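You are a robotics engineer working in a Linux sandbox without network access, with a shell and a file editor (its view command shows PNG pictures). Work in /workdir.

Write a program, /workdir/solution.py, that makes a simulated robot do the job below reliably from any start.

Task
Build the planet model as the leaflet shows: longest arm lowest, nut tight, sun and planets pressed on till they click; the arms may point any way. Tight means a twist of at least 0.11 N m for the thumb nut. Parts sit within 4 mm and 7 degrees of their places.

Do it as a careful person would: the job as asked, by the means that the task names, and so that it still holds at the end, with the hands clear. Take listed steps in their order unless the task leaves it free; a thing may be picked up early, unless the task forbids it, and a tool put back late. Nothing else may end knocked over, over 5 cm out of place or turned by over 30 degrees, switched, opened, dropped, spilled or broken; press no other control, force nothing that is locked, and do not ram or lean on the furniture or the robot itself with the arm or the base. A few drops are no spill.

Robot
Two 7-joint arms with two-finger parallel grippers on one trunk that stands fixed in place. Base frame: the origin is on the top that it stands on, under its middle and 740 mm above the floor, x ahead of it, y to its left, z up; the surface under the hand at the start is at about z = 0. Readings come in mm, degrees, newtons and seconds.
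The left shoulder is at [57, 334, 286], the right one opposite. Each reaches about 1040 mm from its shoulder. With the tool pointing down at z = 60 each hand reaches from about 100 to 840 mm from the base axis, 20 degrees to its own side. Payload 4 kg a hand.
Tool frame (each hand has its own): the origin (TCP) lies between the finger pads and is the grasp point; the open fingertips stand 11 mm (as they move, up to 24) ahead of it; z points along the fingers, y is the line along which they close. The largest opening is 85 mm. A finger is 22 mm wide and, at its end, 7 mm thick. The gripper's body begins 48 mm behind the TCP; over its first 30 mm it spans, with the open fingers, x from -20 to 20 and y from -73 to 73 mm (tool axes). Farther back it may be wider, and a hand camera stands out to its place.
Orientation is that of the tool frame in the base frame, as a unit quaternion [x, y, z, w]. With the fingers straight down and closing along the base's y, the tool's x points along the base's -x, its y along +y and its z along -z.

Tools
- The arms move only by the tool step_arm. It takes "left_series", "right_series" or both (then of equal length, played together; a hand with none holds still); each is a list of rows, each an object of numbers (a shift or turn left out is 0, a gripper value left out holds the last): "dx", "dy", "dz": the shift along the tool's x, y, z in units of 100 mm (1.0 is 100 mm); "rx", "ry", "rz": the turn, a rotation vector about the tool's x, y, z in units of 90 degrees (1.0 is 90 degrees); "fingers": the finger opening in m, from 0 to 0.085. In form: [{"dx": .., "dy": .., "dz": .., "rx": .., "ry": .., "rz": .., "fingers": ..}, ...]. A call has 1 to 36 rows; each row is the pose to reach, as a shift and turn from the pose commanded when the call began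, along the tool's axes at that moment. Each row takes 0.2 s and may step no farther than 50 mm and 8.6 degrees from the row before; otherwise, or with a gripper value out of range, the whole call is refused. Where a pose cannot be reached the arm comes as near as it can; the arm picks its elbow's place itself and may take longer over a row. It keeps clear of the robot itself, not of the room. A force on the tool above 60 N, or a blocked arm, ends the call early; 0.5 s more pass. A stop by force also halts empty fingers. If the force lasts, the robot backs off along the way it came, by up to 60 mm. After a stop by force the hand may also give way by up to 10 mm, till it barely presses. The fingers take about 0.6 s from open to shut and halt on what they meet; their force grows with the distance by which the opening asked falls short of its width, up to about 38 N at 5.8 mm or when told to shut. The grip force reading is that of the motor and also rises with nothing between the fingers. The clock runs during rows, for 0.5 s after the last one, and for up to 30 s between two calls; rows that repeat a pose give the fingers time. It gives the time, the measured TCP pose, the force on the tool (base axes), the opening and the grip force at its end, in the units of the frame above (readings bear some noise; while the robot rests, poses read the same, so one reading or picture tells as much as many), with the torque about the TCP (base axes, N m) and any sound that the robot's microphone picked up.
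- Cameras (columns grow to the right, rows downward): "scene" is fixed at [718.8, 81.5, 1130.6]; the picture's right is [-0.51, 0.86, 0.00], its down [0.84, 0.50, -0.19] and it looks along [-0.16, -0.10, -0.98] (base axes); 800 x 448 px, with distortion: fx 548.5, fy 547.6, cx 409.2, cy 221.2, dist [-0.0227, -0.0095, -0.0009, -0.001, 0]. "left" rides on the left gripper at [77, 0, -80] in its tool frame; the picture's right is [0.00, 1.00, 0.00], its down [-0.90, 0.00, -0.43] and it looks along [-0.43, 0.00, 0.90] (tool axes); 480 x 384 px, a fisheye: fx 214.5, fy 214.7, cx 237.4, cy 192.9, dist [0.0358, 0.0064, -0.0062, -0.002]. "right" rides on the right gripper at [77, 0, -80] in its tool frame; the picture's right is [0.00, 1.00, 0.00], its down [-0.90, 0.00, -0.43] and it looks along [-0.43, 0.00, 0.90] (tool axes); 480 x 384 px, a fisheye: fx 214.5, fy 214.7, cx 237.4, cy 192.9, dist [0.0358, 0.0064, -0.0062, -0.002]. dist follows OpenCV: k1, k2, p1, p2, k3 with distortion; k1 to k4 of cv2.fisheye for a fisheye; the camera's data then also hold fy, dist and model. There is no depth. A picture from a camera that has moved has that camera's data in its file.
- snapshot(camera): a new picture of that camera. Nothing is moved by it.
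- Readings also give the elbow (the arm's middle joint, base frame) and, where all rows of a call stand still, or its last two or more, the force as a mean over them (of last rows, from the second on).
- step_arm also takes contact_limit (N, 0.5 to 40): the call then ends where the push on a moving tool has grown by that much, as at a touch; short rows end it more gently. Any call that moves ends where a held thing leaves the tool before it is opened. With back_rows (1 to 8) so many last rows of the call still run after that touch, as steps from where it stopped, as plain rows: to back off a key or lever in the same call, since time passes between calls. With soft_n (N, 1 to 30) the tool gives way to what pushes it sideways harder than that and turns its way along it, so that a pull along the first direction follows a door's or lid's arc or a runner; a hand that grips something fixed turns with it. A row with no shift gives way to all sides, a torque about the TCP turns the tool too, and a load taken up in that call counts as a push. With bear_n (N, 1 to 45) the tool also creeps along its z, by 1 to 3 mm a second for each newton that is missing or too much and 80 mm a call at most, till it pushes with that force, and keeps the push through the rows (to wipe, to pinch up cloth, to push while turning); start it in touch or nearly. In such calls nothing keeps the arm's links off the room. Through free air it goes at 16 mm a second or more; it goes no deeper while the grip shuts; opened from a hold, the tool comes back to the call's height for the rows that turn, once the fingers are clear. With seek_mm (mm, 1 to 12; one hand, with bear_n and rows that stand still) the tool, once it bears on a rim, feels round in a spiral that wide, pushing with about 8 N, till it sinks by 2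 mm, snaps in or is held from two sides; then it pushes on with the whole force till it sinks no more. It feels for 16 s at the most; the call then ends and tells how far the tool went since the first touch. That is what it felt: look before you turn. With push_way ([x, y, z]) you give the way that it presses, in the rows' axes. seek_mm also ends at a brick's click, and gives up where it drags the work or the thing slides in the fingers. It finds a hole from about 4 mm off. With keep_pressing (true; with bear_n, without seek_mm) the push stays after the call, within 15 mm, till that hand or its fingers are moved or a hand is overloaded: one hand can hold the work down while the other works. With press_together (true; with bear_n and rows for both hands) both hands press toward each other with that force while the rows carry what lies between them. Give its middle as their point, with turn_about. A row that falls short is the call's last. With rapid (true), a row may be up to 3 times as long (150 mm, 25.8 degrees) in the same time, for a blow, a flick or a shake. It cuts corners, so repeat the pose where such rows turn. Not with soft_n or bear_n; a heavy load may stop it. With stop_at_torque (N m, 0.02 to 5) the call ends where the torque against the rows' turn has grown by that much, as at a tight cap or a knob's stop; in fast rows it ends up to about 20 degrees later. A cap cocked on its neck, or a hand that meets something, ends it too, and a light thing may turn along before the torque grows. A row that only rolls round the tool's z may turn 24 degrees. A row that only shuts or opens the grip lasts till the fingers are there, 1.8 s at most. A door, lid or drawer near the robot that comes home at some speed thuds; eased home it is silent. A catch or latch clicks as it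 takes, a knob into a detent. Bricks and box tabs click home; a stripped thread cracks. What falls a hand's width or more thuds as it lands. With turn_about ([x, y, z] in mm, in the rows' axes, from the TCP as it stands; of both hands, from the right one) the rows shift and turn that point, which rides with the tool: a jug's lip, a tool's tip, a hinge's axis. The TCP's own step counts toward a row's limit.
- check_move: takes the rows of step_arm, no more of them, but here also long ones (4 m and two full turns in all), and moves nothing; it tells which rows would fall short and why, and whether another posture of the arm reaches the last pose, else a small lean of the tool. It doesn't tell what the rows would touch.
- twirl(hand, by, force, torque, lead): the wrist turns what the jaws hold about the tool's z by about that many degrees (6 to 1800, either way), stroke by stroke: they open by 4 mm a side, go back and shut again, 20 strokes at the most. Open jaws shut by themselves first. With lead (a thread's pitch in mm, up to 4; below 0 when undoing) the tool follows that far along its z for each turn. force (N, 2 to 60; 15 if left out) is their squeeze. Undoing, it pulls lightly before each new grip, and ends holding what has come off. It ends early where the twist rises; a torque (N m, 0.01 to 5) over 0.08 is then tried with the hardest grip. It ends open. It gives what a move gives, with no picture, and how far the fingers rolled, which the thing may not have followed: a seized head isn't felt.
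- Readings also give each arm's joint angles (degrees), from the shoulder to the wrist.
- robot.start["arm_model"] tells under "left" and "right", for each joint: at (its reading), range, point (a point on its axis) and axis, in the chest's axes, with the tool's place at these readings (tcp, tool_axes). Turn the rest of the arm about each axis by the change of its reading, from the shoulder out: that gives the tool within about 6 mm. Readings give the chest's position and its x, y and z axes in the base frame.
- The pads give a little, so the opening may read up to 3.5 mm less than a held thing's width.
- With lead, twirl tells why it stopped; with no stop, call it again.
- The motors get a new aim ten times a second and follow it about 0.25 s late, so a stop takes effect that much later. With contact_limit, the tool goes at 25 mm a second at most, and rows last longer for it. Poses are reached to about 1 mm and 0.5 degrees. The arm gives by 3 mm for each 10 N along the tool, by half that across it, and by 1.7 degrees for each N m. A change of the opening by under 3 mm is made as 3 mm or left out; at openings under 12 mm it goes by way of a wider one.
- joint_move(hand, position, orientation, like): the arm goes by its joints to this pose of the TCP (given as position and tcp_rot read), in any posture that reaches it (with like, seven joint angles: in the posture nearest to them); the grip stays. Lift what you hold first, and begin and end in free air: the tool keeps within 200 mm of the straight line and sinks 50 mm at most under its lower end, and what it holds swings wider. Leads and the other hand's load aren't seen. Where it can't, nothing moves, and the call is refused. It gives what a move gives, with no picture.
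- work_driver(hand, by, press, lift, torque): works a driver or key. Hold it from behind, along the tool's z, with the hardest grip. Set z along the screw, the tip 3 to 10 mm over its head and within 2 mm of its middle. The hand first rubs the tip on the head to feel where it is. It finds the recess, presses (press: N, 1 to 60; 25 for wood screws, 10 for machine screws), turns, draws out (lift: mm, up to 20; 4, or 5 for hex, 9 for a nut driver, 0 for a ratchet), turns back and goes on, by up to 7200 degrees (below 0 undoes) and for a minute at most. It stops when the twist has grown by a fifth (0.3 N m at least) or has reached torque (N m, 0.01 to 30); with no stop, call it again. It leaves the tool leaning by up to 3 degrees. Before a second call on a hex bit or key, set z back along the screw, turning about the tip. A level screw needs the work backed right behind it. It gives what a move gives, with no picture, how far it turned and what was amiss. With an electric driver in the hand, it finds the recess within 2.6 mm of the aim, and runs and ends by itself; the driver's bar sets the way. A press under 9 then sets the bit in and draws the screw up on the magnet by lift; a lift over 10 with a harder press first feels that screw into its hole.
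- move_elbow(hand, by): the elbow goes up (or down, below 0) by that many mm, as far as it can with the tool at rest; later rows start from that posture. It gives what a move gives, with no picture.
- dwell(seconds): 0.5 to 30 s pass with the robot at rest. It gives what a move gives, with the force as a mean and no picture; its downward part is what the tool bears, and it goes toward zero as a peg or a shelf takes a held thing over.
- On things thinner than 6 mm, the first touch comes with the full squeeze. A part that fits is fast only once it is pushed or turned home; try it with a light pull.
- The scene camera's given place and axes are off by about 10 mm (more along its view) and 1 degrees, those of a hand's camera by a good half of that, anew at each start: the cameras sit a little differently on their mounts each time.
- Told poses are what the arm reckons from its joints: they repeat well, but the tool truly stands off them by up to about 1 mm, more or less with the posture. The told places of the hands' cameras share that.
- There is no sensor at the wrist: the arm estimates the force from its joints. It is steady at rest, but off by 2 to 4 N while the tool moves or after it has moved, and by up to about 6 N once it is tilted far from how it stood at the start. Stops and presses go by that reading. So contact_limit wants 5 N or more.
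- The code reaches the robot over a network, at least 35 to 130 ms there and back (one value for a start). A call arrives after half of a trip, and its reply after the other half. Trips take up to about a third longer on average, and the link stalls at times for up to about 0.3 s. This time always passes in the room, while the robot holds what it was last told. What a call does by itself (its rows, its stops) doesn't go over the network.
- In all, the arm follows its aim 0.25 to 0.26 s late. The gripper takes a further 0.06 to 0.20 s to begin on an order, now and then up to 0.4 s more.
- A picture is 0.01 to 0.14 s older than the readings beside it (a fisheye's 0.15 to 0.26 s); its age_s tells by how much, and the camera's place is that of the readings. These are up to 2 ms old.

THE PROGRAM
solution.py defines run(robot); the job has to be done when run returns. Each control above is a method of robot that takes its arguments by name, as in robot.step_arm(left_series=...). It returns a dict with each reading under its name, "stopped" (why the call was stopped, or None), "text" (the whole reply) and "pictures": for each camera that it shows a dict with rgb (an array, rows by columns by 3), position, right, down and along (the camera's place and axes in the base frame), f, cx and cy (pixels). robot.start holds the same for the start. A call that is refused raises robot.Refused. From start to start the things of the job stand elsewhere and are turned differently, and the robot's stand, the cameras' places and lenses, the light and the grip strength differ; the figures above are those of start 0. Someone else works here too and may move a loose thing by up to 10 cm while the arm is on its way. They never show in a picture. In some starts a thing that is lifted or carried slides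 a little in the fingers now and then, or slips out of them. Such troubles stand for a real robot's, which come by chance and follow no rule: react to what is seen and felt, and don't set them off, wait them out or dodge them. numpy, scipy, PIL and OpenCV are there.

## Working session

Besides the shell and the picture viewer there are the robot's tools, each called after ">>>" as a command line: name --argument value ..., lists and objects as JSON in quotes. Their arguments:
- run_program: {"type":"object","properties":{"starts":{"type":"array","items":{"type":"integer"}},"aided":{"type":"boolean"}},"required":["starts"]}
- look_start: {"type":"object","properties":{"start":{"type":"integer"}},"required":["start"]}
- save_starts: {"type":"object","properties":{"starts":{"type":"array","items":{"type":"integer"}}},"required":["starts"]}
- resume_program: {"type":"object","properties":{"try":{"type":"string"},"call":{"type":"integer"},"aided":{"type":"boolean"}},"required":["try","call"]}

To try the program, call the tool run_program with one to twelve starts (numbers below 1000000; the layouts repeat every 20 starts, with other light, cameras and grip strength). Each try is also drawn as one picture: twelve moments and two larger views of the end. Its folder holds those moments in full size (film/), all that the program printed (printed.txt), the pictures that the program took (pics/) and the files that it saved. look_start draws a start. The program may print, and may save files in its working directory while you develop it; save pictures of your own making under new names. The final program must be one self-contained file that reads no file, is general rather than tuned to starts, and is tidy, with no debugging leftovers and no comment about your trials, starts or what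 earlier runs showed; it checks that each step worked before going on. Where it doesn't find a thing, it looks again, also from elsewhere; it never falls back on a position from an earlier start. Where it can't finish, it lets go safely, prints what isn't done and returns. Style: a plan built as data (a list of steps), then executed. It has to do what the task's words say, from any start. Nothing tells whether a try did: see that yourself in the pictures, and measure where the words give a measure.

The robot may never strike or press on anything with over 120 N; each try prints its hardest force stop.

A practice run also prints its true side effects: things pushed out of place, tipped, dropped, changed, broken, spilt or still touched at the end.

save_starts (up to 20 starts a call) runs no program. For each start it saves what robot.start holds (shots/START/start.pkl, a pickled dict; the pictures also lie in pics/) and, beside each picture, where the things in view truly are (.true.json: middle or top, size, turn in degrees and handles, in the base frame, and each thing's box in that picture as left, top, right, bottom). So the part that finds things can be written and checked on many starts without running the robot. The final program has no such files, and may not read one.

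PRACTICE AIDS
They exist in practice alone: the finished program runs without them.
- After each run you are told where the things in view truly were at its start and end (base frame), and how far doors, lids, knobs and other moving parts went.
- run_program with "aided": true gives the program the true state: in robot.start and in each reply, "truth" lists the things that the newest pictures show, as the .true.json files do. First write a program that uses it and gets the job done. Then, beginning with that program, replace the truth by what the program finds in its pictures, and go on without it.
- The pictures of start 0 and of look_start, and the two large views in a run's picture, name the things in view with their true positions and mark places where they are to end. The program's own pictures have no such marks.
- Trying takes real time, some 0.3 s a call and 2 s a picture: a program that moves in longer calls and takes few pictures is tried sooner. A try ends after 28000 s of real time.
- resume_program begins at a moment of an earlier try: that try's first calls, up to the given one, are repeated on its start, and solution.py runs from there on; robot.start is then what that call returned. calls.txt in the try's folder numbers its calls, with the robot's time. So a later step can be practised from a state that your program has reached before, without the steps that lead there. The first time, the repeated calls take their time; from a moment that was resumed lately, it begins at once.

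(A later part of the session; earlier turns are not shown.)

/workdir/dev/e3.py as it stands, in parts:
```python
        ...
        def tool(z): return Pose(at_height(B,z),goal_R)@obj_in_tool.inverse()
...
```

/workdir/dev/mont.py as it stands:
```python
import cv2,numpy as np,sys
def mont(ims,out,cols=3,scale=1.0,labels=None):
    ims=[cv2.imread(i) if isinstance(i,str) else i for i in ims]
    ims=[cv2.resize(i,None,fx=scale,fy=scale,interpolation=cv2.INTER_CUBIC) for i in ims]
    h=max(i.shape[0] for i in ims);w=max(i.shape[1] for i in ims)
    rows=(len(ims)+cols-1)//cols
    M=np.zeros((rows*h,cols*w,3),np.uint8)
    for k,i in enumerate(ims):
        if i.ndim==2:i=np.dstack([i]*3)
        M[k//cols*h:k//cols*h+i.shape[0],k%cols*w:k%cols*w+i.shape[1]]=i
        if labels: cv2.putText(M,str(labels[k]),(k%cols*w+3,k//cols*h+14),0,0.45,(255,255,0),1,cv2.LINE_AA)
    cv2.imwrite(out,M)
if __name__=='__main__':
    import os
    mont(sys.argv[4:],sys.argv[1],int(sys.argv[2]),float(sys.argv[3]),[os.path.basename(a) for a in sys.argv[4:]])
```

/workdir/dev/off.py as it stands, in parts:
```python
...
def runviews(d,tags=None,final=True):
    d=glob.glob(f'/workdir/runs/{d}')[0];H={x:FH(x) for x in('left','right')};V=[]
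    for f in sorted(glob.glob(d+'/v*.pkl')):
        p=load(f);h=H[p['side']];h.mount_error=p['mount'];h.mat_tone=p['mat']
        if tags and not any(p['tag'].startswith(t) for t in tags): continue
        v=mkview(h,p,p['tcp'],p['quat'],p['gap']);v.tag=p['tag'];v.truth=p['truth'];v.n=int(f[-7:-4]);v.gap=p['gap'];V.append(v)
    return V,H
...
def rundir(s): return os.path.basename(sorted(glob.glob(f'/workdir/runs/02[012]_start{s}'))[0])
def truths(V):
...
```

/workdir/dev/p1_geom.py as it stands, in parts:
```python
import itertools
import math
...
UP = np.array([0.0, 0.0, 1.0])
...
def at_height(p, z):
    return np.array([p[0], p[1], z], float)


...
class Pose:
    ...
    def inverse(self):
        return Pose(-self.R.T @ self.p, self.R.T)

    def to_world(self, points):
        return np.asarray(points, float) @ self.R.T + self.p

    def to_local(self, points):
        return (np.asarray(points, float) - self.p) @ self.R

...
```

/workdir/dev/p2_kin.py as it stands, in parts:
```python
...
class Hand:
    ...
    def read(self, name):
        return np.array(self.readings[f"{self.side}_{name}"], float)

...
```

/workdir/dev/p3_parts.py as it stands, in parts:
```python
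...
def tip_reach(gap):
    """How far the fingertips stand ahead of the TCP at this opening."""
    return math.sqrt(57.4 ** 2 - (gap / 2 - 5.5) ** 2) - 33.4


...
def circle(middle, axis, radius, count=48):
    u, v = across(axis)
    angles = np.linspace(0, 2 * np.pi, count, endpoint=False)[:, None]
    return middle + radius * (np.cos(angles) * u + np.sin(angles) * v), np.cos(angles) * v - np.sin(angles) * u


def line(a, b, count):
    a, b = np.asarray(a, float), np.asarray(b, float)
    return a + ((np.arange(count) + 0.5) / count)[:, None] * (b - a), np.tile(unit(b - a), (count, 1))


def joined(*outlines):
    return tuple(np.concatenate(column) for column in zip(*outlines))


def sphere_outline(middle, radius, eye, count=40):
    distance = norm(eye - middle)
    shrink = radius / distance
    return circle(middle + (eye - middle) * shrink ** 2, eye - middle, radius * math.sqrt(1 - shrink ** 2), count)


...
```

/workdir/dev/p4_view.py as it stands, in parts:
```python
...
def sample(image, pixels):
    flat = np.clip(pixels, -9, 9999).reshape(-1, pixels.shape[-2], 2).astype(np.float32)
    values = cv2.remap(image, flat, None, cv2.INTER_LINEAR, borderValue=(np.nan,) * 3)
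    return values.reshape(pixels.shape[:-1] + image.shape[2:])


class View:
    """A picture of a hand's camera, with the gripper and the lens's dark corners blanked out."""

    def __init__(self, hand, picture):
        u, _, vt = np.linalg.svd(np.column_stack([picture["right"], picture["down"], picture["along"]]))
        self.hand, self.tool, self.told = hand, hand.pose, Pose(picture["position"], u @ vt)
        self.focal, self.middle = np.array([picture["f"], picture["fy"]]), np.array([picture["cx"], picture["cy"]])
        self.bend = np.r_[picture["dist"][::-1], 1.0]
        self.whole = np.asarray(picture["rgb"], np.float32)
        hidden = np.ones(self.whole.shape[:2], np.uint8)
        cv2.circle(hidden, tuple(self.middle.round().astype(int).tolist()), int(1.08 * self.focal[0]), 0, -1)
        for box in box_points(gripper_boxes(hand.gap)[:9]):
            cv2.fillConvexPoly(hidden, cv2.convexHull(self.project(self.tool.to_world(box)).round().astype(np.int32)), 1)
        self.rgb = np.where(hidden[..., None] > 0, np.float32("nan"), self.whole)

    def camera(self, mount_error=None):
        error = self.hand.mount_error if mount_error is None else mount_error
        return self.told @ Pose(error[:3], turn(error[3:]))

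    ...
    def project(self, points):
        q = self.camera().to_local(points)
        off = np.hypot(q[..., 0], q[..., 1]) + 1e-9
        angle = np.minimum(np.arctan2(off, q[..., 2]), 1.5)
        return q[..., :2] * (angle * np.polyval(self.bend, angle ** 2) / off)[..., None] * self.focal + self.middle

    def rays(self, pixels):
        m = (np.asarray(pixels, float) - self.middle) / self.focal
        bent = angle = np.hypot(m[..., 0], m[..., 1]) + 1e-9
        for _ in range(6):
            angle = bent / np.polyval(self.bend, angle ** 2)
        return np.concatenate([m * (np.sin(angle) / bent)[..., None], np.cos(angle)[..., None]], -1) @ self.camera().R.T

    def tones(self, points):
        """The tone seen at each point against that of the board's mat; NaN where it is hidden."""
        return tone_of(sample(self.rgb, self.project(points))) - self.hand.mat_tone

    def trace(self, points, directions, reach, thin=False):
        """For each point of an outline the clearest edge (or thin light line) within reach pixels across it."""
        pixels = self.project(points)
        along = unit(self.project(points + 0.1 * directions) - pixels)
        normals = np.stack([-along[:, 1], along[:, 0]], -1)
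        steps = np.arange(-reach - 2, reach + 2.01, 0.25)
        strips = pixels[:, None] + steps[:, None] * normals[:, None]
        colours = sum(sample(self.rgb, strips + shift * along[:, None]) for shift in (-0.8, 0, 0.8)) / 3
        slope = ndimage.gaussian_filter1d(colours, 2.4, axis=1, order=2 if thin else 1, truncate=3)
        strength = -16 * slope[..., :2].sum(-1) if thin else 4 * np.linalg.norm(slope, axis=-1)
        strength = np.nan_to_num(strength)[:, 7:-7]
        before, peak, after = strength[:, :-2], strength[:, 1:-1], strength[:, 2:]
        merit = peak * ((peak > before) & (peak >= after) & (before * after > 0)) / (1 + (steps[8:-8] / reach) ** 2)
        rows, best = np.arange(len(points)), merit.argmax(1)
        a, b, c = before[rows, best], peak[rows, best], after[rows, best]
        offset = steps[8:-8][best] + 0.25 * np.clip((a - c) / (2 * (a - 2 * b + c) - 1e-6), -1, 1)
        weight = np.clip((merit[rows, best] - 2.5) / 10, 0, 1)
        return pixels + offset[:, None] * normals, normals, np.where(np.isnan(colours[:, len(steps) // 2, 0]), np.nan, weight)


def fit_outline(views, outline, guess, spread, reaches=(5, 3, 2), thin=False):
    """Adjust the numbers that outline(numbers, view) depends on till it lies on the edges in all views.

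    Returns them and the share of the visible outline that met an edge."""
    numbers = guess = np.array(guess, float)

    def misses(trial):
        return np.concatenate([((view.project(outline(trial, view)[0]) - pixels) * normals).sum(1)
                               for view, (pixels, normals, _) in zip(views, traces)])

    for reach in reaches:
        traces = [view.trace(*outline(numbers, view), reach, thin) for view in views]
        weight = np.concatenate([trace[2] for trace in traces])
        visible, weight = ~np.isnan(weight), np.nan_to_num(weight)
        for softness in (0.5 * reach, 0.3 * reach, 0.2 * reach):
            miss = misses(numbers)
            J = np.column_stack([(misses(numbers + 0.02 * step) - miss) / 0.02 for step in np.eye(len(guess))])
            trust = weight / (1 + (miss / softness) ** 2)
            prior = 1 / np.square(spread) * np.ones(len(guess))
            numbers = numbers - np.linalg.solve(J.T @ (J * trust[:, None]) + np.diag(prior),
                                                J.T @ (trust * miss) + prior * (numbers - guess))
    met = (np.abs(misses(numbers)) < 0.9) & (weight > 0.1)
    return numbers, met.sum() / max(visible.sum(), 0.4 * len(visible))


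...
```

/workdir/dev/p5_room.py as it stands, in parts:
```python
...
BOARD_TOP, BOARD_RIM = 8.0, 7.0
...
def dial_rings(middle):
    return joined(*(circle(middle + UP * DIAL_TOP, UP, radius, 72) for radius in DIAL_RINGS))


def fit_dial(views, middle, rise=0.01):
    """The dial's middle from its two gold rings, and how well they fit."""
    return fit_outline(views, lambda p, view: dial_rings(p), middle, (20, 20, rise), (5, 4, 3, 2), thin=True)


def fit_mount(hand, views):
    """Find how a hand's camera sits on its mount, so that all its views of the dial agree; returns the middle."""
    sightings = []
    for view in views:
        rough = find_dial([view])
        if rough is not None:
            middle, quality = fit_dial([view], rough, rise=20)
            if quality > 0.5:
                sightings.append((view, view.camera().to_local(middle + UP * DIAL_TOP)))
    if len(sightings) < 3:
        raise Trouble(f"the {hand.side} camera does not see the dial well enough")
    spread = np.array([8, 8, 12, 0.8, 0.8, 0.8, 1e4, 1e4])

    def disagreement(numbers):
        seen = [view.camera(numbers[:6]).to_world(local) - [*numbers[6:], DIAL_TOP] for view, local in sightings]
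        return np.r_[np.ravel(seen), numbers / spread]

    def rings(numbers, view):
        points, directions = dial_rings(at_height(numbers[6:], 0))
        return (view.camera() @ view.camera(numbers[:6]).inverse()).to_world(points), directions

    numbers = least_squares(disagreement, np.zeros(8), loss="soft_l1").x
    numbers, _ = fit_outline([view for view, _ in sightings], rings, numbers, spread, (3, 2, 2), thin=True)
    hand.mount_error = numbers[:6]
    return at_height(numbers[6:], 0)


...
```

```bash
cd /workdir/dev && python3 - <<'E'
s=open('p4_view.py').read()
s=s.replace('''    def trace(self, points, directions, reach, thin=False):
        """For each point of an outline the clearest edge (or thin light line) within reach pixels across it."""''','''    def variant(self, **changes):
        twin = copy.copy(self)
        vars(twin).update(changes)
        return twin

    def trace(self, points, directions, reach):
        """For each point of an outline the clearest edge (or thin light line) within reach pixels across it."""''')
s=s.replace("order=2 if thin else 1","order=2 if self.thin_lines else 1").replace("sum(-1) if thin else","sum(-1) if self.thin_lines else")
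s=s.replace('''blanked out."""

''','''blanked out."""

    thin_lines = False

''',1)
s=s.replace("reaches=(5, 3, 2), thin=False):","reaches=(5, 3, 2)):").replace("reach, thin) for view","reach) for view")
s=s.replace("self.hand, self.tool, self.told = hand, hand.pose, Pose","self.hand, self.tool, self.gap, self.told = hand, hand.pose, hand.gap, Pose")
open('p4_view.py','w').write(s)
s=open('p1_geom.py').read()
s=s.replace("import itertools","import copy\nimport itertools",1)
open('p1_geom.py','w').write(s)
s=open('p3_parts.py').read()
s=s.replace('''def sphere_outline(''','''def pad_outline(gap):
    """The edges of the light strips on the sides of the two pads, in tool axes."""
    inner, outer, root = gap / 2 + 2.27, gap / 2 + 7.5, tip_reach(gap) - 37.5
    edges = (((inner, root + 3), (inner, root + 30), 12), ((outer, root + 2), (outer, root + 22), 8),
             ((inner + 1, root), (outer - 1, root), 6))
    return joined(*(line((11, side * a[0], a[1]), (11, side * b[0], b[1]), count) for a, b, count in edges for side in (1, -1)))


def sphere_outline(''')
open('p3_parts.py','w').write(s)
s=open('p5_room.py').read()
s=s.replace('''    return fit_outline(views, lambda p, view: dial_rings(p), middle, (20, 20, rise), (5, 4, 3, 2), thin=True)''','''    views = [view.variant(thin_lines=True) for view in views]
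    return fit_outline(views, lambda p, view: dial_rings(p), middle, (20, 20, rise), (5, 4, 3, 2))''')
s=s.replace('''    def rings(numbers, view):
        points, directions = dial_rings(at_height(numbers[6:], 0))
        return (view.camera() @ view.camera(numbers[:6]).inverse()).to_world(points), directions

    numbers = least_squares(disagreement, np.zeros(8), loss="soft_l1").x
    numbers, _ = fit_outline([view for view, _ in sightings], rings, numbers, spread, (3, 2, 2), thin=True)
''','''    def rings_or_pads(numbers, view):
        points, directions = dial_rings(at_height(numbers[6:], 0))
        if not view.thin_lines:
            points, directions = pad_outline(view.gap)
            points, directions = view.tool.to_world(points), directions @ view.tool.R.T
        return (view.camera() @ view.camera(numbers[:6]).inverse()).to_world(points), directions

    numbers = least_squares(disagreement, np.zeros(8), loss="soft_l1").x
    ring_views = [view.variant(thin_lines=True) for view, _ in sightings]
    numbers, _ = fit_outline(ring_views, rings_or_pads, numbers, spread, (3, 2))
    pad_views = [view.variant(rgb=3 * view.whole) for view in views]
    numbers, _ = fit_outline(ring_views + pad_views, rings_or_pads, numbers, spread, (5, 4, 3, 2, 2))
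''')
s=s.replace('so that all its views of the dial agree; returns the middle.','so that its views of the dial and the pads agree; returns the middle.')
open('p5_room.py','w').write(s)
E
cat > t2.py <<'E'
exec(open('off.py').read())
np.set_printoptions(suppress=True,linewidth=200)
C={};ims=[];E=[]
for s in range(20):
    V,H=runviews(rundir(s));T=truths(V);b=np.array(T['planet model base']['centre'])
    for side in('left','right'):
        vs=[v for v in V if v.hand.side==side and v.tag=='cal'];h=H[side];old=h.mount_error;h.mount_error=np.zeros(6)
        mid=fit_mount(h,vs);C[s,side]=(h.mount_error,mid)
        def o(p,v):
            P,D=pad_outline(v.gap);return v.tool.to_world(P+p),D@v.tool.R.T
        p,q=fit_outline([v.variant(rgb=3*v.whole) for v in vs],o,[0,0,0],[0.01,3,3],(3,2))
        per=np.array([fit_dial([v],mid,20)[0]-mid for v in vs])
        ring=joined(*(circle(mid + UP * BOARD_TOP, UP, radius, 90) for radius in (105, 115, 125)))[0]
        L=np.array([np.nanmedian(v.tones(ring),0) for v in vs])
        print(s,side[0],h.mount_error.round(2),(mid-b)[:2].round(1),p[1:].round(2),round(q,2),'scatter',per.std(0).round(2),'tone sd',L.std(0).round(2));E.append(np.r_[h.mount_error,(mid-b)[:2]])
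        v=vs[2];y,z=np.meshgrid(np.arange(38,58,0.18),np.arange(15,-35,-0.18))
        P=v.tool.to_world(np.stack([np.full_like(y,11),y,z],-1))
        im=np.nan_to_num(sample(v.whole,v.project(P)));ims.append(np.clip(im[...,::-1]*2.2,0,255).astype(np.uint8))
mont(ims,'/tmp/a.png',14);pickle.dump(C,open('cals.pkl','wb'));E=np.array(E);print(E.mean(0).round(2),E.std(0).round(2))
E
time python3 t2.py
```

```text
0 l [ 1.59  3.02  8.12  0.43 -1.06 -0.78] [-0.5 -0.4] [-0.03 -0.02] 0.64 scatter [0.36 0.15 0.58] tone sd [0.06 0.   0.  ]
0 r [  4.23  -3.48 -11.36   0.6    0.06  -0.19] [-0.1 -0.8] [-0.03 -0.25] 0.72 scatter [0.36 0.64 0.59] tone sd [0.07 0.   0.  ]
1 l [ 0.41 -5.22 -0.41  0.08 -0.22  0.44] [-0.2 -1.1] [0.01 0.67] 0.73 scatter [0.28 0.31 0.36] tone sd [0.03 0.   0.  ]
1 r [ 2.2   1.72  0.92 -0.86 -0.02  0.14] [ 0.1 -0.8] [0.01 0.21] 0.95 scatter [0.38 0.35 0.23] tone sd [0.03 0.   0.  ]
2 l [-0.33 -3.37 -8.32 -0.72 -0.27  0.07] [-0.4 -0.5] [0.03 0.25] 0.79 scatter [0.4  0.22 0.2 ] tone sd [0.03 0.   0.  ]
2 r [-4.75 -2.02 -0.58  0.03  0.97  0.3 ] [-0.6 -0.8] [0.04 0.01] 0.74 scatter [0.48 0.48 1.11] tone sd [0.03 0.   0.  ]
3 l [-2.81  0.45 -2.21 -0.41  0.09  0.72] [1.  0.7] [0.02 0.33] 0.81 scatter [1.   0.81 0.88] tone sd [0.03 0.   0.  ]
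3 r [ 2.31  5.26  6.81 -0.14 -0.26 -0.02] [ 1.2 -0.3] [-0.    0.42] 0.89 scatter [0.29 0.22 0.52] tone sd [0.02 0.   0.  ]
4 l [ 5.34 -2.3  -5.41 -0.22 -0.09 -0.56] [-0.4 -0.7] [-0.03 -0.33] 0.72 scatter [0.14 0.28 0.21] tone sd [0.03 0.   0.  ]
4 r [ -0.87   0.24 -11.45  -1.18  -0.31   0.14] [-0.7 -0.3] [0.04 0.16] 0.87 scatter [0.33 0.21 0.56] tone sd [0.05 0.   0.  ]
5 l [ 4.84 -0.65 -5.26 -0.4   0.46  0.05] [-0.3 -0.7] [0.01 0.3 ] 0.79 scatter [0.43 0.35 0.35] tone sd [0.03 0.   0.  ]
5 r [ 1.49 -0.95 -3.22 -0.57  0.35  0.51] [-0.2 -1.1] [0.02 0.63] 0.84 scatter [0.5  0.45 0.36] tone sd [0.04 0.   0.  ]
6 l [ 3.53 -5.32  8.62 -0.59 -0.26  0.03] [-0.8  1. ] [0.02 0.28] 0.75 scatter [0.28 0.37 0.54] tone sd [0.04 0.   0.  ]
6 r [-1.93 -2.71  1.15 -0.74 -0.27 -0.8 ] [-1.   0.6] [-0.01 -0.19] 0.86 scatter [0.96 0.64 0.42] tone sd [0.04 0.   0.  ]
7 l [-1.85 -1.5  -1.56 -0.34  0.06 -0.17] [-0.9  0.6] [0.06 0.12] 0.77 scatter [0.35 0.48 0.54] tone sd [0.04 0.   0.  ]
7 r [ 6.75 -2.37 -0.96 -0.94  0.24  0.03] [-0.9 -0.8] [0.   0.54] 0.92 scatter [0.18 0.14 0.44] tone sd [0.02 0.   0.  ]
8 l [ 0.47 -1.17 -0.45 -0.48  0.43  0.3 ] [ 0. -1.] [-0.02  0.17] 0.78 scatter [0.79 0.37 0.6 ] tone sd [0.04 0.   0.  ]
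8 r [-1.47  0.24 -4.81 -0.83 -0.06  0.08] [ 0.3 -0.5] [0.02 0.64] 0.71 scatter [0.64 0.4  0.47] tone sd [0.04 0.   0.  ]
9 l [ 4.68  0.66 12.17 -0.87 -0.19 -0.46] [-0.3  0.7] [0.   0.19] 0.81 scatter [0.17 0.15 0.37] tone sd [0.03 0.   0.  ]
9 r [-3.63 -3.93  8.71 -0.54 -0.6  -0.26] [-0.9 -0.1] [-0.01  0.13] 0.89 scatter [0.31 0.32 0.43] tone sd [0.03 0.   0.  ]
10 l [ -0.44  -3.51 -11.91   0.17   0.56   0.43] [-0.5  0.3] [ 0.   -0.25] 0.66 scatter [0.23 0.27 0.93] tone sd [0.05 0.   0.  ]
10 r [ 3.43 -1.1  17.32  0.17  0.42  0.25] [ 1.1 -0.3] [ 0.01 -0.15] 0.9 scatter [0.15 0.6  0.35] tone sd [0.07 0.   0.  ]
11 l [-2.   -3.27 12.9   0.2   0.19 -0.36] [-0.4 -0.7] [0.01 0.57] 0.87 scatter [0.21 0.42 0.69] tone sd [0.02 0.   0.  ]
11 r [ 1.65 -1.35 -9.28 -1.03  0.07  0.29] [-1. -1.] [0.   0.24] 1.0 scatter [0.18 0.4  0.61] tone sd [0.04 0.   0.  ]
12 l [-1.57  8.75 -1.97  0.15  0.42  0.89] [ 0.5 -1.2] [ 0.02 -0.09] 0.76 scatter [0.34 0.47 0.8 ] tone sd [0.04 0.   0.  ]
12 r [ 1.84 -2.02  1.3  -0.21  0.02 -0.03] [ 0.2 -0. ] [0.01 0.26] 0.82 scatter [0.25 0.21 0.56] tone sd [0.07 0.   0.  ]
13 l [-4.99 -2.29 -7.85 -0.48  0.74  0.08] [-0.7  0.1] [0.03 0.25] 0.86 scatter [0.4  0.26 0.44] tone sd [0.03 0.   0.  ]
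13 r [ 2.96  3.62  2.43 -0.05  0.38  0.12] [-0.5 -0.6] [0.04 0.3 ] 0.82 scatter [0.37 0.46 0.21] tone sd [0.04 0.   0.  ]
14 l [ 0.4  -3.35  0.46 -0.56 -0.3   0.16] [-0.7 -1.4] [0.02 0.59] 0.73 scatter [0.56 0.39 0.49] tone sd [0.03 0.   0.  ]
14 r [  3.66  -3.96 -11.65  -0.68   0.27  -0.11] [ 0.9 -0.6] [0.03 0.93] 0.8 scatter [0.44 0.56 0.74] tone sd [0.03 0.   0.  ]
15 l [-8.93 -2.31  1.39 -0.34 -0.72 -0.19] [ 1.6 -0.8] [-0.01  0.6 ] 0.71 scatter [0.3  0.28 0.4 ] tone sd [0.03 0.   0.  ]
15 r [-4.08  2.94  3.22 -0.49 -0.12 -0.13] [0.3 0.6] [-0.01  0.3 ] 0.74 scatter [0.16 0.2  0.4 ] tone sd [0.02 0.   0.  ]
16 l [ 5.21  1.84  5.53 -0.07  0.11 -0.15] [-1.8  0.1] [-0.08 -0.01] 0.57 scatter [0.4  0.36 0.77] tone sd [0.05 0.   0.  ]
16 r [ 9.58 -5.05 -4.49 -0.5  -0.72 -0.05] [-0.6  0.4] [-0.01  0.4 ] 0.89 scatter [0.39 0.66 0.69] tone sd [0.04 0.   0.  ]
17 l [-6.49 -3.18  0.61 -0.54  0.48 -0.2 ] [0.8 0.4] [-0.01  0.18] 0.77 scatter [0.52 0.31 0.36] tone sd [0.05 0.   0.  ]
17 r [ 1.97 -1.99 -3.83 -0.28 -0.64 -0.27] [-0.1  0.8] [-0.01  0.22] 0.94 scatter [0.28 0.44 0.82] tone sd [0.05 0.   0.  ]
18 l [  1.12   1.5  -15.32  -0.19  -0.68   0.87] [-0.2 -0.1] [0.02 0.28] 0.96 scatter [0.48 0.43 0.26] tone sd [0.04 0.   0.  ]
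18 r [-1.7  -0.11  7.82 -0.53  0.09  0.31] [0.7 0. ] [-0.01 -0.54] 0.81 scatter [0.66 0.46 0.26] tone sd [0.02 0.   0.  ]
19 l [ 0.68 -2.11 -7.16 -0.71 -0.04  0.01] [0.4 0.4] [-0.02  0.35] 0.88 scatter [0.25 0.52 0.54] tone sd [0.04 0.   0.  ]
19 r [-0.74 -3.57  8.69 -0.21  0.19  1.26] [1.2 0.1] [0.01 0.38] 0.95 scatter [0.38 0.23 0.57] tone sd [0.06 0.   0.  ]
[ 0.54 -1.1  -0.53 -0.37 -0.01  0.07 -0.11 -0.25] [3.69 2.93 7.47 0.4  0.43 0.41 0.74 0.63]
real	0m59.186s
user	0m59.230s
sys	0m0.376s
```

View /tmp/a.png

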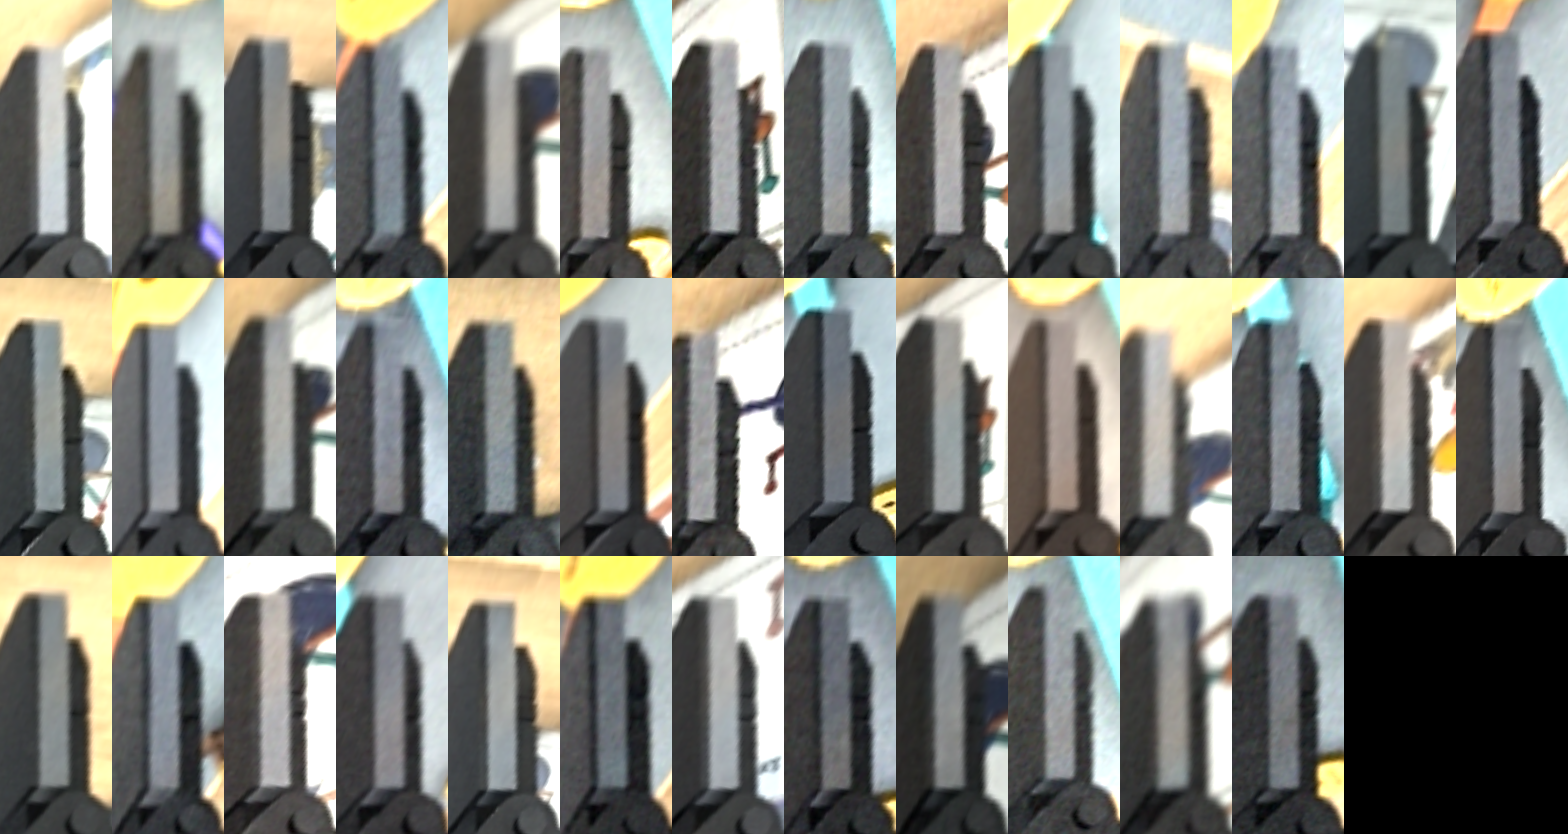

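```bash
cd /workdir/dev && cat > t2.py <<'E'
exec(open('off.py').read())
np.set_printoptions(suppress=True,linewidth=200)
def find_pad(views, side):
    """The pixel at the root of the light strip on a pad's side."""
    tool, gap = views[0].tool, views[0].gap
    y, z = np.meshgrid(np.arange(-14, 14.01, 0.1), np.arange(-12, 32, 0.1), indexing="ij")
    grid = tool.to_world(np.stack([np.full_like(y, 11), side * (gap / 2 + 4.9 + y), tip_reach(gap) - 37.3 + z], -1))
    light = np.nan_to_num(sample(np.min([view.whole for view in views], 0), views[0].project(grid))).mean(-1)
    light = cv2.GaussianBlur(light, (0, 0), 3)
    across_strip, along_strip = np.gradient(light)
    long_edges = cv2.blur(across_strip, (180, 1), anchor=(0, 0))
    score = np.roll(long_edges, 26, 0).clip(0) * (-np.roll(long_edges, -26, 0)).clip(0) * cv2.blur(along_strip, (1, 36)).clip(0)
    return views[0].project(grid[np.unravel_index(score[40:-40, :240].argmax(), (201, 240)) [0]+40, score[40:-40, :240].argmax()%240]),light
for s in range(20):
    V,H=runviews(rundir(s))
    for side in('left','right'):
        vs=[v for v in V if v.hand.side==side and v.tag=='cal'];h=H[side]
        out=[]
        for sg in(1,-1):
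            px,l=find_pad(vs,sg);v=vs[0];r=v.rays(px)@v.tool.R;e=v.tool.to_local(v.eye);P=e+r*(11-e[0])/r[0];out+=[P[1]-sg*(v.gap/2+4.9),P[2]+26.3]
        print(s,side,np.round(out,2),v.gap,v.focal.round(1),v.middle.round(1))
E
time python3 t2.py
```

```text
0 left [ 0.7  0.1  2.2 -0. ] 85.2 [214.5 214.7] [237.4 192.9]
0 right [-1.2 -1.2  2.2 -1.1] 85.2 [214.5 214.7] [237.4 192.9]
1 left [-0.9 -0.3 -0.2  0.3] 85.2 [214.5 214.7] [237.4 192.9]
1 right [-0.1 -0.1  0.2  0.3] 85.2 [214.5 214.7] [237.4 192.9]
2 left [-0.8 -2.1  2.8 -2. ] 85.2 [214.5 214.7] [237.4 192.9]
2 right [-2.5 -2.1  2.9 -2.1] 85.2 [214.5 214.7] [237.4 192.9]
3 left [ 0.9   1.04 -0.5   1.84] 85.1 [214.5 214.7] [237.4 192.9]
3 right [ 0.2   0.54 -1.1   1.44] 85.1 [214.5 214.7] [237.4 192.9]
4 left [-1.  -1.3  2.1 -1.2] 85.2 [214.5 214.7] [237.4 192.9]
4 right [ 1.  -0.2  1.2 -0.6] 85.2 [214.5 214.7] [237.4 192.9]
5 left [ 1.1   1.66 -1.    2.06] 85.3 [214.5 214.7] [237.4 192.9]
5 right [1.   0.46 0.2  0.86] 85.3 [214.5 214.7] [237.4 192.9]
6 left [ 1.1   0.94 -0.3   0.54] 85.1 [214.5 214.7] [237.4 192.9]
6 right [ 1.1   2.64 -1.3   2.74] 85.1 [214.5 214.7] [237.4 192.9]
7 left [ 0.3  -0.86  0.9  -0.76] 85.1 [214.5 214.7] [237.4 192.9]
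7 right [-0.6  -0.36  1.2  -0.46] 85.1 [214.5 214.7] [237.4 192.9]
8 left [-0.7 -0.2 -1.4  0.4] 85.2 [214.5 214.7] [237.4 192.9]
8 right [0.3 0.1 0.8 0.4] 85.2 [214.5 214.7] [237.4 192.9]
9 left [ 0.7   0.98 -1.6   1.08] 85.0 [214.5 214.7] [237.4 192.9]
9 right [-1.8  -0.92 -1.5  -0.02] 85.0 [214.5 214.7] [237.4 192.9]
10 left [-3.3  -1.64 -0.3  -0.84] 85.3 [214.5 214.7] [237.4 192.9]
10 right [0.4  0.66 0.1  1.26] 85.3 [214.5 214.7] [237.4 192.9]
11 left [0.  0.3 1.5 0.5] 85.2 [214.5 214.7] [237.4 192.9]
11 right [-1.2 -0.7  0.7 -0.6] 85.2 [214.5 214.7] [237.4 192.9]
12 left [-2.4  -2.56  1.7  -1.66] 85.1 [214.5 214.7] [237.4 192.9]
12 right [-0.1  -0.06  0.1   0.34] 85.1 [214.5 214.7] [237.4 192.9]
13 left [-0.7 -1.1  1.7 -1.3] 85.2 [214.5 214.7] [237.4 192.9]
13 right [ 0.3 -0.4  0.7 -0.3] 85.2 [214.5 214.7] [237.4 192.9]
14 left [-0.2  -0.16  0.9   0.34] 85.1 [214.5 214.7] [237.4 192.9]
14 right [2.6  1.34 2.   1.34] 85.1 [214.5 214.7] [237.4 192.9]
15 left [0.6  0.56 0.9  1.06] 85.3 [214.5 214.7] [237.4 192.9]
15 right [-0.6  -1.24 -0.3  -0.34] 85.3 [214.5 214.7] [237.4 192.9]
16 left [-1.7  -1.64  3.   -1.74] 85.3 [214.5 214.7] [237.4 192.9]
16 right [ 0.2   1.76 -2.3   1.96] 85.3 [214.5 214.7] [237.4 192.9]
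17 left [-0.9  -0.14 -0.2   0.26] 85.3 [214.5 214.7] [237.4 192.9]
17 right [ 0.3   1.16 -0.9   1.56] 85.3 [214.5 214.7] [237.4 192.9]
18 left [ 0.   -0.86  1.2  -0.26] 85.1 [214.5 214.7] [237.4 192.9]
18 right [ 1.6   1.84 -2.5   2.54] 85.1 [214.5 214.7] [237.4 192.9]
19 left [-0.2  0.1  0.7 -0. ] 85.2 [214.5 214.7] [237.4 192.9]
19 right [0.  0.1 1.4 0.2] 85.2 [214.5 214.7] [237.4 192.9]
real	0m2.391s
user	0m2.458s
sys	0m0.186s
```

```bash
cd /workdir/dev && cat > t3.py <<'E'
exec(open('t2.py').read().split('for s in range')[0])
def withlens(v,n):
    w=v.variant(focal=v.focal*(1+n[8]/100),middle=v.middle+n[9:11],bend=v.bend+[0,0,0,n[11]/100,0]);w.told=v.camera(n[:6]);w.hand=FH('x');return w
for s in range(0,20,2):
    V,H=runviews(rundir(s));b=np.array(truths(V)['planet model base']['centre'])*[1,1,0]
    for side in('left','right'):
        vs=[v for v in V if v.hand.side==side and v.tag=='cal'];h=H[side]
        pads=[find_pad(vs,sg)[0] for sg in(1,-1)];obs=[]
        for v in [v for v in V if v.hand.side==side and v.tag in('cal','survey')]:
            mid,q=fit_dial([v],b,20)
            if q>0.6:
                P,D=dial_rings(mid);px,nm,w=v.variant(thin_lines=True).trace(P,D,2);ok=w>0.3
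                obs.append((v,(P-mid)[ok],px[ok],nm[ok]))
        def res(n,sp):
            r=[((withlens(v,n).project(P+[n[6],n[7],0])-px)*nm).sum(1) for v,P,px,nm in obs]
            v=vs[0];pr=[(withlens(v,n).project(v.tool.to_world([11,sg*(v.gap/2+4.9),-26.3]))-px)*8 for sg,px in zip((1,-1),pads)]
            return np.r_[np.concatenate(r),np.ravel(pr),(n-n0)/sp]
        n0=np.r_[np.zeros(6),b[:2],0,0,0,0]
        for nm_,sp in (('none',[.001]*4),('f',[5,.001,.001,.001]),('all',[5,5,5,3])):
            sp=np.r_[8,8,12,1,1,1,99,99,sp];o=least_squares(res,n0+np.r_[h.mount_error,np.zeros(6)],args=(sp,),loss='soft_l1',f_scale=0.5)
            print(s,side[0],nm_,len(obs),(o.x-n0).round(2),'rms',np.sqrt(np.mean(o.fun[:-16]**2)).round(3),(o.fun[-16:-12]/8).round(2))
E
time python3 t3.py
```

```text
0 l none 8 [ 0.02  1.43  7.61  0.09 -0.75 -0.77 -0.36 -0.44  0.   -0.    0.   -0.  ] rms 0.347 [-0.    0.22 -2.76 -0.05]
0 l f 8 [-0.08  1.4   7.46  0.08 -0.73 -0.77 -0.36 -0.44  0.06 -0.    0.   -0.  ] rms 0.352 [-0.01  0.13 -2.49 -0.04]
0 l all 8 [-0.22  1.45  7.4  -0.8  -1.21 -0.66 -0.26 -0.39 -0.02 -1.73  3.24 -0.07] rms 0.332 [-0.03 -0.02 -1.43  0.05]
0 r none 12 [  2.65  -5.46 -12.38   0.21   0.33  -0.04  -0.11  -0.47  -0.     0.     0.    -0.  ] rms 0.427 [ 1.1  -0.48 -1.65 -0.2 ]
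0 r f 12 [  2.42  -5.15 -11.44   0.28   0.38  -0.04  -0.1   -0.47  -0.29   0.     0.    -0.  ] rms 0.414 [ 1.99 -0.43 -2.07 -0.03]
0 r all 12 [  2.38  -5.97 -13.45  -0.13   0.33  -0.05  -0.04  -0.47   0.55  -0.22   0.87  -0.62] rms 0.432 [ 0.55 -0.46 -0.53 -0.07]
2 l none 8 [ 0.07 -3.68 -7.41 -0.71 -0.39  0.11 -0.23 -0.52  0.    0.   -0.    0.  ] rms 0.431 [-0.1  -0.28 -1.96 -0.03]
2 l f 8 [ 0.06 -3.68 -7.43 -0.71 -0.39  0.11 -0.23 -0.52  0.01  0.   -0.    0.  ] rms 0.432 [-0.1  -0.28 -1.93 -0.03]
2 l all 8 [ 0.7  -3.33 -6.32 -0.25  0.24  0.05 -0.35 -0.52 -0.56  2.7  -1.51  0.61] rms 0.393 [-0.03 -0.13 -3.84 -0.01]
2 r none 11 [-2.15 -4.56 -1.43 -0.53  0.46  0.05 -0.68 -0.84 -0.   -0.   -0.   -0.  ] rms 0.817 [-0.32 -0.04 -2.28 -0.76]
2 r f 11 [-2.06 -4.11 -0.42 -0.43  0.48  0.04 -0.55 -0.92 -0.36  0.    0.   -0.  ] rms 0.788 [ 0.24  0.01 -3.41 -0.79]
2 r all 11 [-2.04 -4.   -0.3  -0.68  0.51  0.01 -0.53 -0.92 -0.43  0.05  1.01  0.  ] rms 0.79 [ 0.12 -0.   -3.52 -0.92]
4 l none 12 [ 4.58 -4.46 -6.29 -0.68 -0.08 -0.24 -0.19 -0.71 -0.   -0.    0.   -0.  ] rms 0.396 [-0.02 -0.39 -1.54 -0.1 ]
4 l f 12 [ 4.71 -4.42 -6.02 -0.67 -0.1  -0.24 -0.19 -0.72 -0.09 -0.    0.   -0.  ] rms 0.394 [-0.01 -0.25 -1.87 -0.07]
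4 l all 12 [ 4.18 -4.81 -6.84 -0.6  -0.63 -0.28 -0.14 -0.71  0.32 -2.35 -0.54 -0.31] rms 0.394 [-0.02 -0.1  -0.78 -0.14]
4 r none 8 [ -0.58  -1.21 -11.19  -1.44  -0.34   0.03  -0.67  -0.26  -0.    -0.    -0.    -0.  ] rms 0.456 [-0.4   0.06 -0.01 -0.1 ]
4 r f 8 [ -0.66  -1.17 -11.04  -1.43  -0.32   0.03  -0.68  -0.26  -0.05  -0.    -0.    -0.  ] rms 0.458 [-0.21  0.05 -0.02 -0.07]
4 r all 8 [ -0.64  -1.26 -11.71  -0.43  -1.03   0.13  -0.63  -0.27   0.52  -2.62  -3.64  -0.37] rms 0.41 [-0.01  0.03  0.03 -0.12]
6 l none 10 [ 4.25 -4.36  9.3  -0.31 -0.36 -0.11 -0.87  0.91  0.   -0.    0.   -0.  ] rms 0.399 [ 0.08  0.08 -0.54 -0.73]
6 l f 10 [ 4.09 -4.5   8.97 -0.34 -0.32 -0.1  -0.87  0.91  0.16 -0.   -0.   -0.  ] rms 0.402 [ 0.02  0.02 -0.04 -0.6 ]
6 l all 10 [ 3.89 -4.42  8.77 -0.02 -1.07 -0.16 -0.88  0.86  0.52 -3.01 -1.13 -0.56] rms 0.358 [ 0.02  0.05 -0.01 -1.35]
6 r none 10 [-2.95 -1.67  0.61 -0.57 -0.06 -0.74 -1.01  0.49  0.    0.    0.   -0.  ] rms 0.62 [ 2.3   0.75 -0.02  1.5 ]
6 r f 10 [-2.79 -1.4  -0.09 -0.51 -0.07 -0.75 -0.99  0.41  0.28  0.   -0.   -0.  ] rms 0.631 [1.65 0.05 0.03 0.65]
6 r all 10 [-2.47 -2.   -1.66 -0.64  0.03 -0.72 -0.93  0.45  1.36  0.69  0.07 -1.21] rms 0.584 [0.01 0.05 0.97 0.68]
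8 l none 8 [ 0.44 -1.96 -0.3  -0.62  0.38  0.38  0.14 -0.93  0.   -0.   -0.    0.  ] rms 0.62 [-0.01 -0.47  0.01  0.04]
8 l f 8 [ 0.42 -1.95 -0.36 -0.62  0.39  0.38  0.13 -0.93  0.04 -0.   -0.    0.  ] rms 0.62 [-0.02 -0.49  0.03  0.03]
8 l all 8 [ 0.08 -2.27 -0.64  0.01 -0.41  0.31  0.05 -1.02  0.23 -3.41 -2.56 -0.07] rms 0.599 [ 0.06  0.03  0.13 -0.09]
8 r none 11 [-0.88  0.23 -4.42 -0.77 -0.12  0.    0.29 -0.54  0.   -0.   -0.   -0.  ] rms 0.525 [ 0.07 -0.66 -1.37  0.01]
8 r f 11 [-0.92  0.18 -4.58 -0.79 -0.13  0.01  0.27 -0.53  0.06 -0.   -0.   -0.  ] rms 0.525 [ 0.02 -0.7  -1.16  0.  ]
8 r all 11 [-1.37 -0.11 -5.62 -0.63 -0.74  0.02  0.34 -0.53  0.83 -2.59 -0.68 -0.78] rms 0.487 [ 0.01 -0.63 -0.01  0.  ]
10 l none 12 [  2.93  -5.96 -12.75  -0.31  -0.07   0.13  -0.33   0.12  -0.    -0.     0.    -0.  ] rms 0.385 [ 1.84 -0.75 -0.8  -0.27]
10 l f 12 [  3.1   -5.94 -12.3   -0.31  -0.11   0.13  -0.32   0.13  -0.14  -0.     0.    -0.  ] rms 0.383 [ 1.88 -0.47 -1.27 -0.12]
10 l all 12 [  2.59  -6.52 -13.3   -0.22  -0.81   0.07  -0.3    0.11   0.3   -3.04  -0.76  -0.3 ] rms 0.385 [ 1.63 -0.13 -0.22 -0.18]
10 r none 8 [ 3.78 -0.4  16.97  0.27  0.38  0.04  1.04 -0.26 -0.   -0.   -0.   -0.  ] rms 0.464 [-0.14 -0.04 -2.44  0.19]
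10 r f 8 [ 3.79 -0.36 17.05  0.28  0.39  0.04  1.05 -0.27 -0.03 -0.   -0.   -0.  ] rms 0.463 [-0.07 -0.03 -2.57  0.18]
10 r all 8 [ 3.49 -0.62 16.58  0.45  0.    0.08  1.06 -0.26  0.24 -1.62 -0.83 -0.18] rms 0.469 [-0.04 -0.04 -1.54  0.26]
12 l none 11 [ 0.33  7.32 -2.3  -0.11  0.11  0.6   0.53 -1.29 -0.   -0.   -0.   -0.  ] rms 0.471 [ 0.07 -0.85 -2.38 -0.34]
12 l f 11 [ 0.56  7.26 -1.77 -0.12  0.07  0.59  0.53 -1.31 -0.18  0.   -0.    0.  ] rms 0.468 [ 0.14 -0.41 -3.09 -0.09]
12 l all 11 [ 0.49  7.15 -1.79  0.2  -0.12  0.54  0.51 -1.31 -0.13 -0.82 -1.23 -0.01] rms 0.463 [ 0.2  -0.14 -3.21 -0.06]
12 r none 8 [ 1.59 -2.98  1.52 -0.36  0.1  -0.05  0.29  0.04  0.   -0.    0.    0.  ] rms 0.351 [ 0.04 -0.1  -0.05  0.72]
12 r f 8 [ 1.69 -2.71  1.17 -0.31  0.05 -0.06  0.2   0.06  0.19 -0.   -0.   -0.  ] rms 0.347 [-0.08 -0.6  -0.02  0.12]
12 r all 8 [ 1.73 -2.62  0.74  0.16  0.26  0.01  0.28  0.04  0.72  0.77 -1.57 -0.64] rms 0.312 [-0.04 -1.05  0.06  0.02]
14 l none 10 [ 1.41 -3.43  1.14 -0.5  -0.49  0.12 -0.59 -1.42 -0.   -0.   -0.    0.  ] rms 0.413 [ 0.05 -0.48 -2.52  0.02]
14 l f 10 [ 1.44 -3.41  1.21 -0.49 -0.5   0.12 -0.59 -1.42 -0.02 -0.   -0.    0.  ] rms 0.412 [ 0.06 -0.44 -2.62  0.02]
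14 l all 10 [ 1.1  -3.71  0.9  -0.21 -0.95  0.05 -0.61 -1.45  0.12 -2.   -1.29 -0.05] rms 0.413 [ 0.09 -0.06 -2.2   0.01]
14 r none 10 [  4.14  -4.12 -11.07  -0.66   0.21  -0.4    0.83  -0.6   -0.     0.    -0.    -0.  ] rms 0.501 [-0.55 -0.04 -2.4   0.07]
14 r f 10 [  4.2   -4.04 -10.89  -0.65   0.2   -0.4    0.83  -0.59  -0.05   0.    -0.    -0.  ] rms 0.499 [-0.48 -0.02 -2.58  0.06]
14 r all 10 [  4.96  -4.08 -10.57  -0.66   1.    -0.3    0.83  -0.58  -0.17   3.6    0.02  -0.01] rms 0.457 [-0.98 -0.05 -3.33  0.52]
16 l none 10 [ 4.46  0.24  5.1  -0.36  0.21 -0.09 -1.63  0.08  0.    0.   -0.    0.  ] rms 0.458 [ 0.44 -0.03 -2.71 -0.77]
16 l f 10 [ 4.38  0.1   4.8  -0.39  0.23 -0.09 -1.63  0.08  0.09  0.   -0.   -0.  ] rms 0.466 [ 0.25 -0.04 -2.29 -0.69]
16 l all 10 [ 4.62  0.19  4.92 -0.15  0.4  -0.11 -1.65  0.1   0.13  0.78 -0.81 -0.08] rms 0.456 [ 0.11 -0.03 -2.9  -0.86]
16 r none 10 [ 9.14 -5.04 -4.12 -0.43 -0.52 -0.24 -0.39  0.23  0.    0.    0.   -0.  ] rms 0.45 [ 0.68  0.24 -0.01 -0.02]
16 r f 10 [ 9.15 -5.04 -4.15 -0.43 -0.52 -0.24 -0.38  0.22  0.01  0.    0.   -0.  ] rms 0.451 [ 0.65  0.24 -0.01 -0.02]
16 r all 10 [ 9.95 -5.14 -4.37 -0.75  0.44 -0.09 -0.41  0.36  0.43  4.41  1.1  -0.79] rms 0.391 [ 0.01 -0.02  0.03  0.47]
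18 l none 8 [  0.93   2.03 -14.28  -0.01  -0.63   0.81  -0.09  -0.14  -0.    -0.     0.     0.  ] rms 0.433 [-0.12 -0.6  -1.47 -0.  ]
18 l f 8 [  1.12   2.11 -13.9    0.01  -0.66   0.81  -0.1   -0.14  -0.13  -0.     0.     0.  ] rms 0.429 [-0.1  -0.49 -1.91 -0.  ]
18 l all 8 [  0.18   1.51 -14.45  -0.63  -2.04   0.82  -0.21  -0.22  -0.46  -5.88   1.77   0.7 ] rms 0.4 [ 0.02 -0.1  -0.08  0.05]
18 r none 11 [-1.55  0.54  7.21 -0.46  0.1   0.22  0.68  0.16  0.   -0.   -0.   -0.  ] rms 0.659 [-0.11 -0.18  0.02  0.69]
18 r f 11 [-1.5   0.56  7.1  -0.45  0.08  0.22  0.67  0.16  0.04 -0.   -0.   -0.  ] rms 0.659 [-0.25 -0.26  0.02  0.55]
18 r all 11 [-2.07  0.    5.38 -0.57 -1.03  0.21  0.7   0.15  0.95 -4.61  0.06 -0.7 ] rms 0.605 [-1.3  -0.13  2.34  0.13]
real	0m10.738s
user	0m18.468s
sys	0m0.191s
```

```bash
cd /workdir/dev && cat > t4.py <<'E'
exec(open('t2.py').read().split('for s in range')[0])
ims=[]
for s,side in ((2,'right'),(18,'right'),(10,'left'),(12,'right')):
    V,H=runviews(rundir(s));vs=[v for v in V if v.hand.side==side and v.tag=='cal'];v=vs[0]
    m=np.min([w.whole for w in vs],0)[215:384,60:420,::-1]*2.5;im=cv2.resize(np.clip(m,0,255).astype(np.uint8),None,fx=2.2,fy=2.2,interpolation=cv2.INTER_CUBIC)
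    for u in v.project(v.tool.to_world(pad_outline(v.gap)[0])): cv2.circle(im,tuple(((u+0.5-[60,215])*2.2-0.5).round().astype(int).tolist()),0,(0,255,0),-1)
    for sg in(1,-1): cv2.circle(im,tuple(((find_pad(vs,sg)[0]+0.5-[60,215])*2.2-0.5).round().astype(int).tolist()),1,(0,0,255),-1)
    ims.append(im);print(H[side].mount_error.round(2))
mont(ims,'/tmp/a.png',2)
E
python3 t4.py
```

```text
[-2.78 -0.73 -0.13  0.31  0.64  0.07]
[-1.88 -2.72  6.61 -1.14  0.1   0.35]
[  0.77  -4.46 -12.53  -0.05   0.36   0.24]
[ 1.78 -2.79  1.72 -0.33  0.04 -0.04]
```

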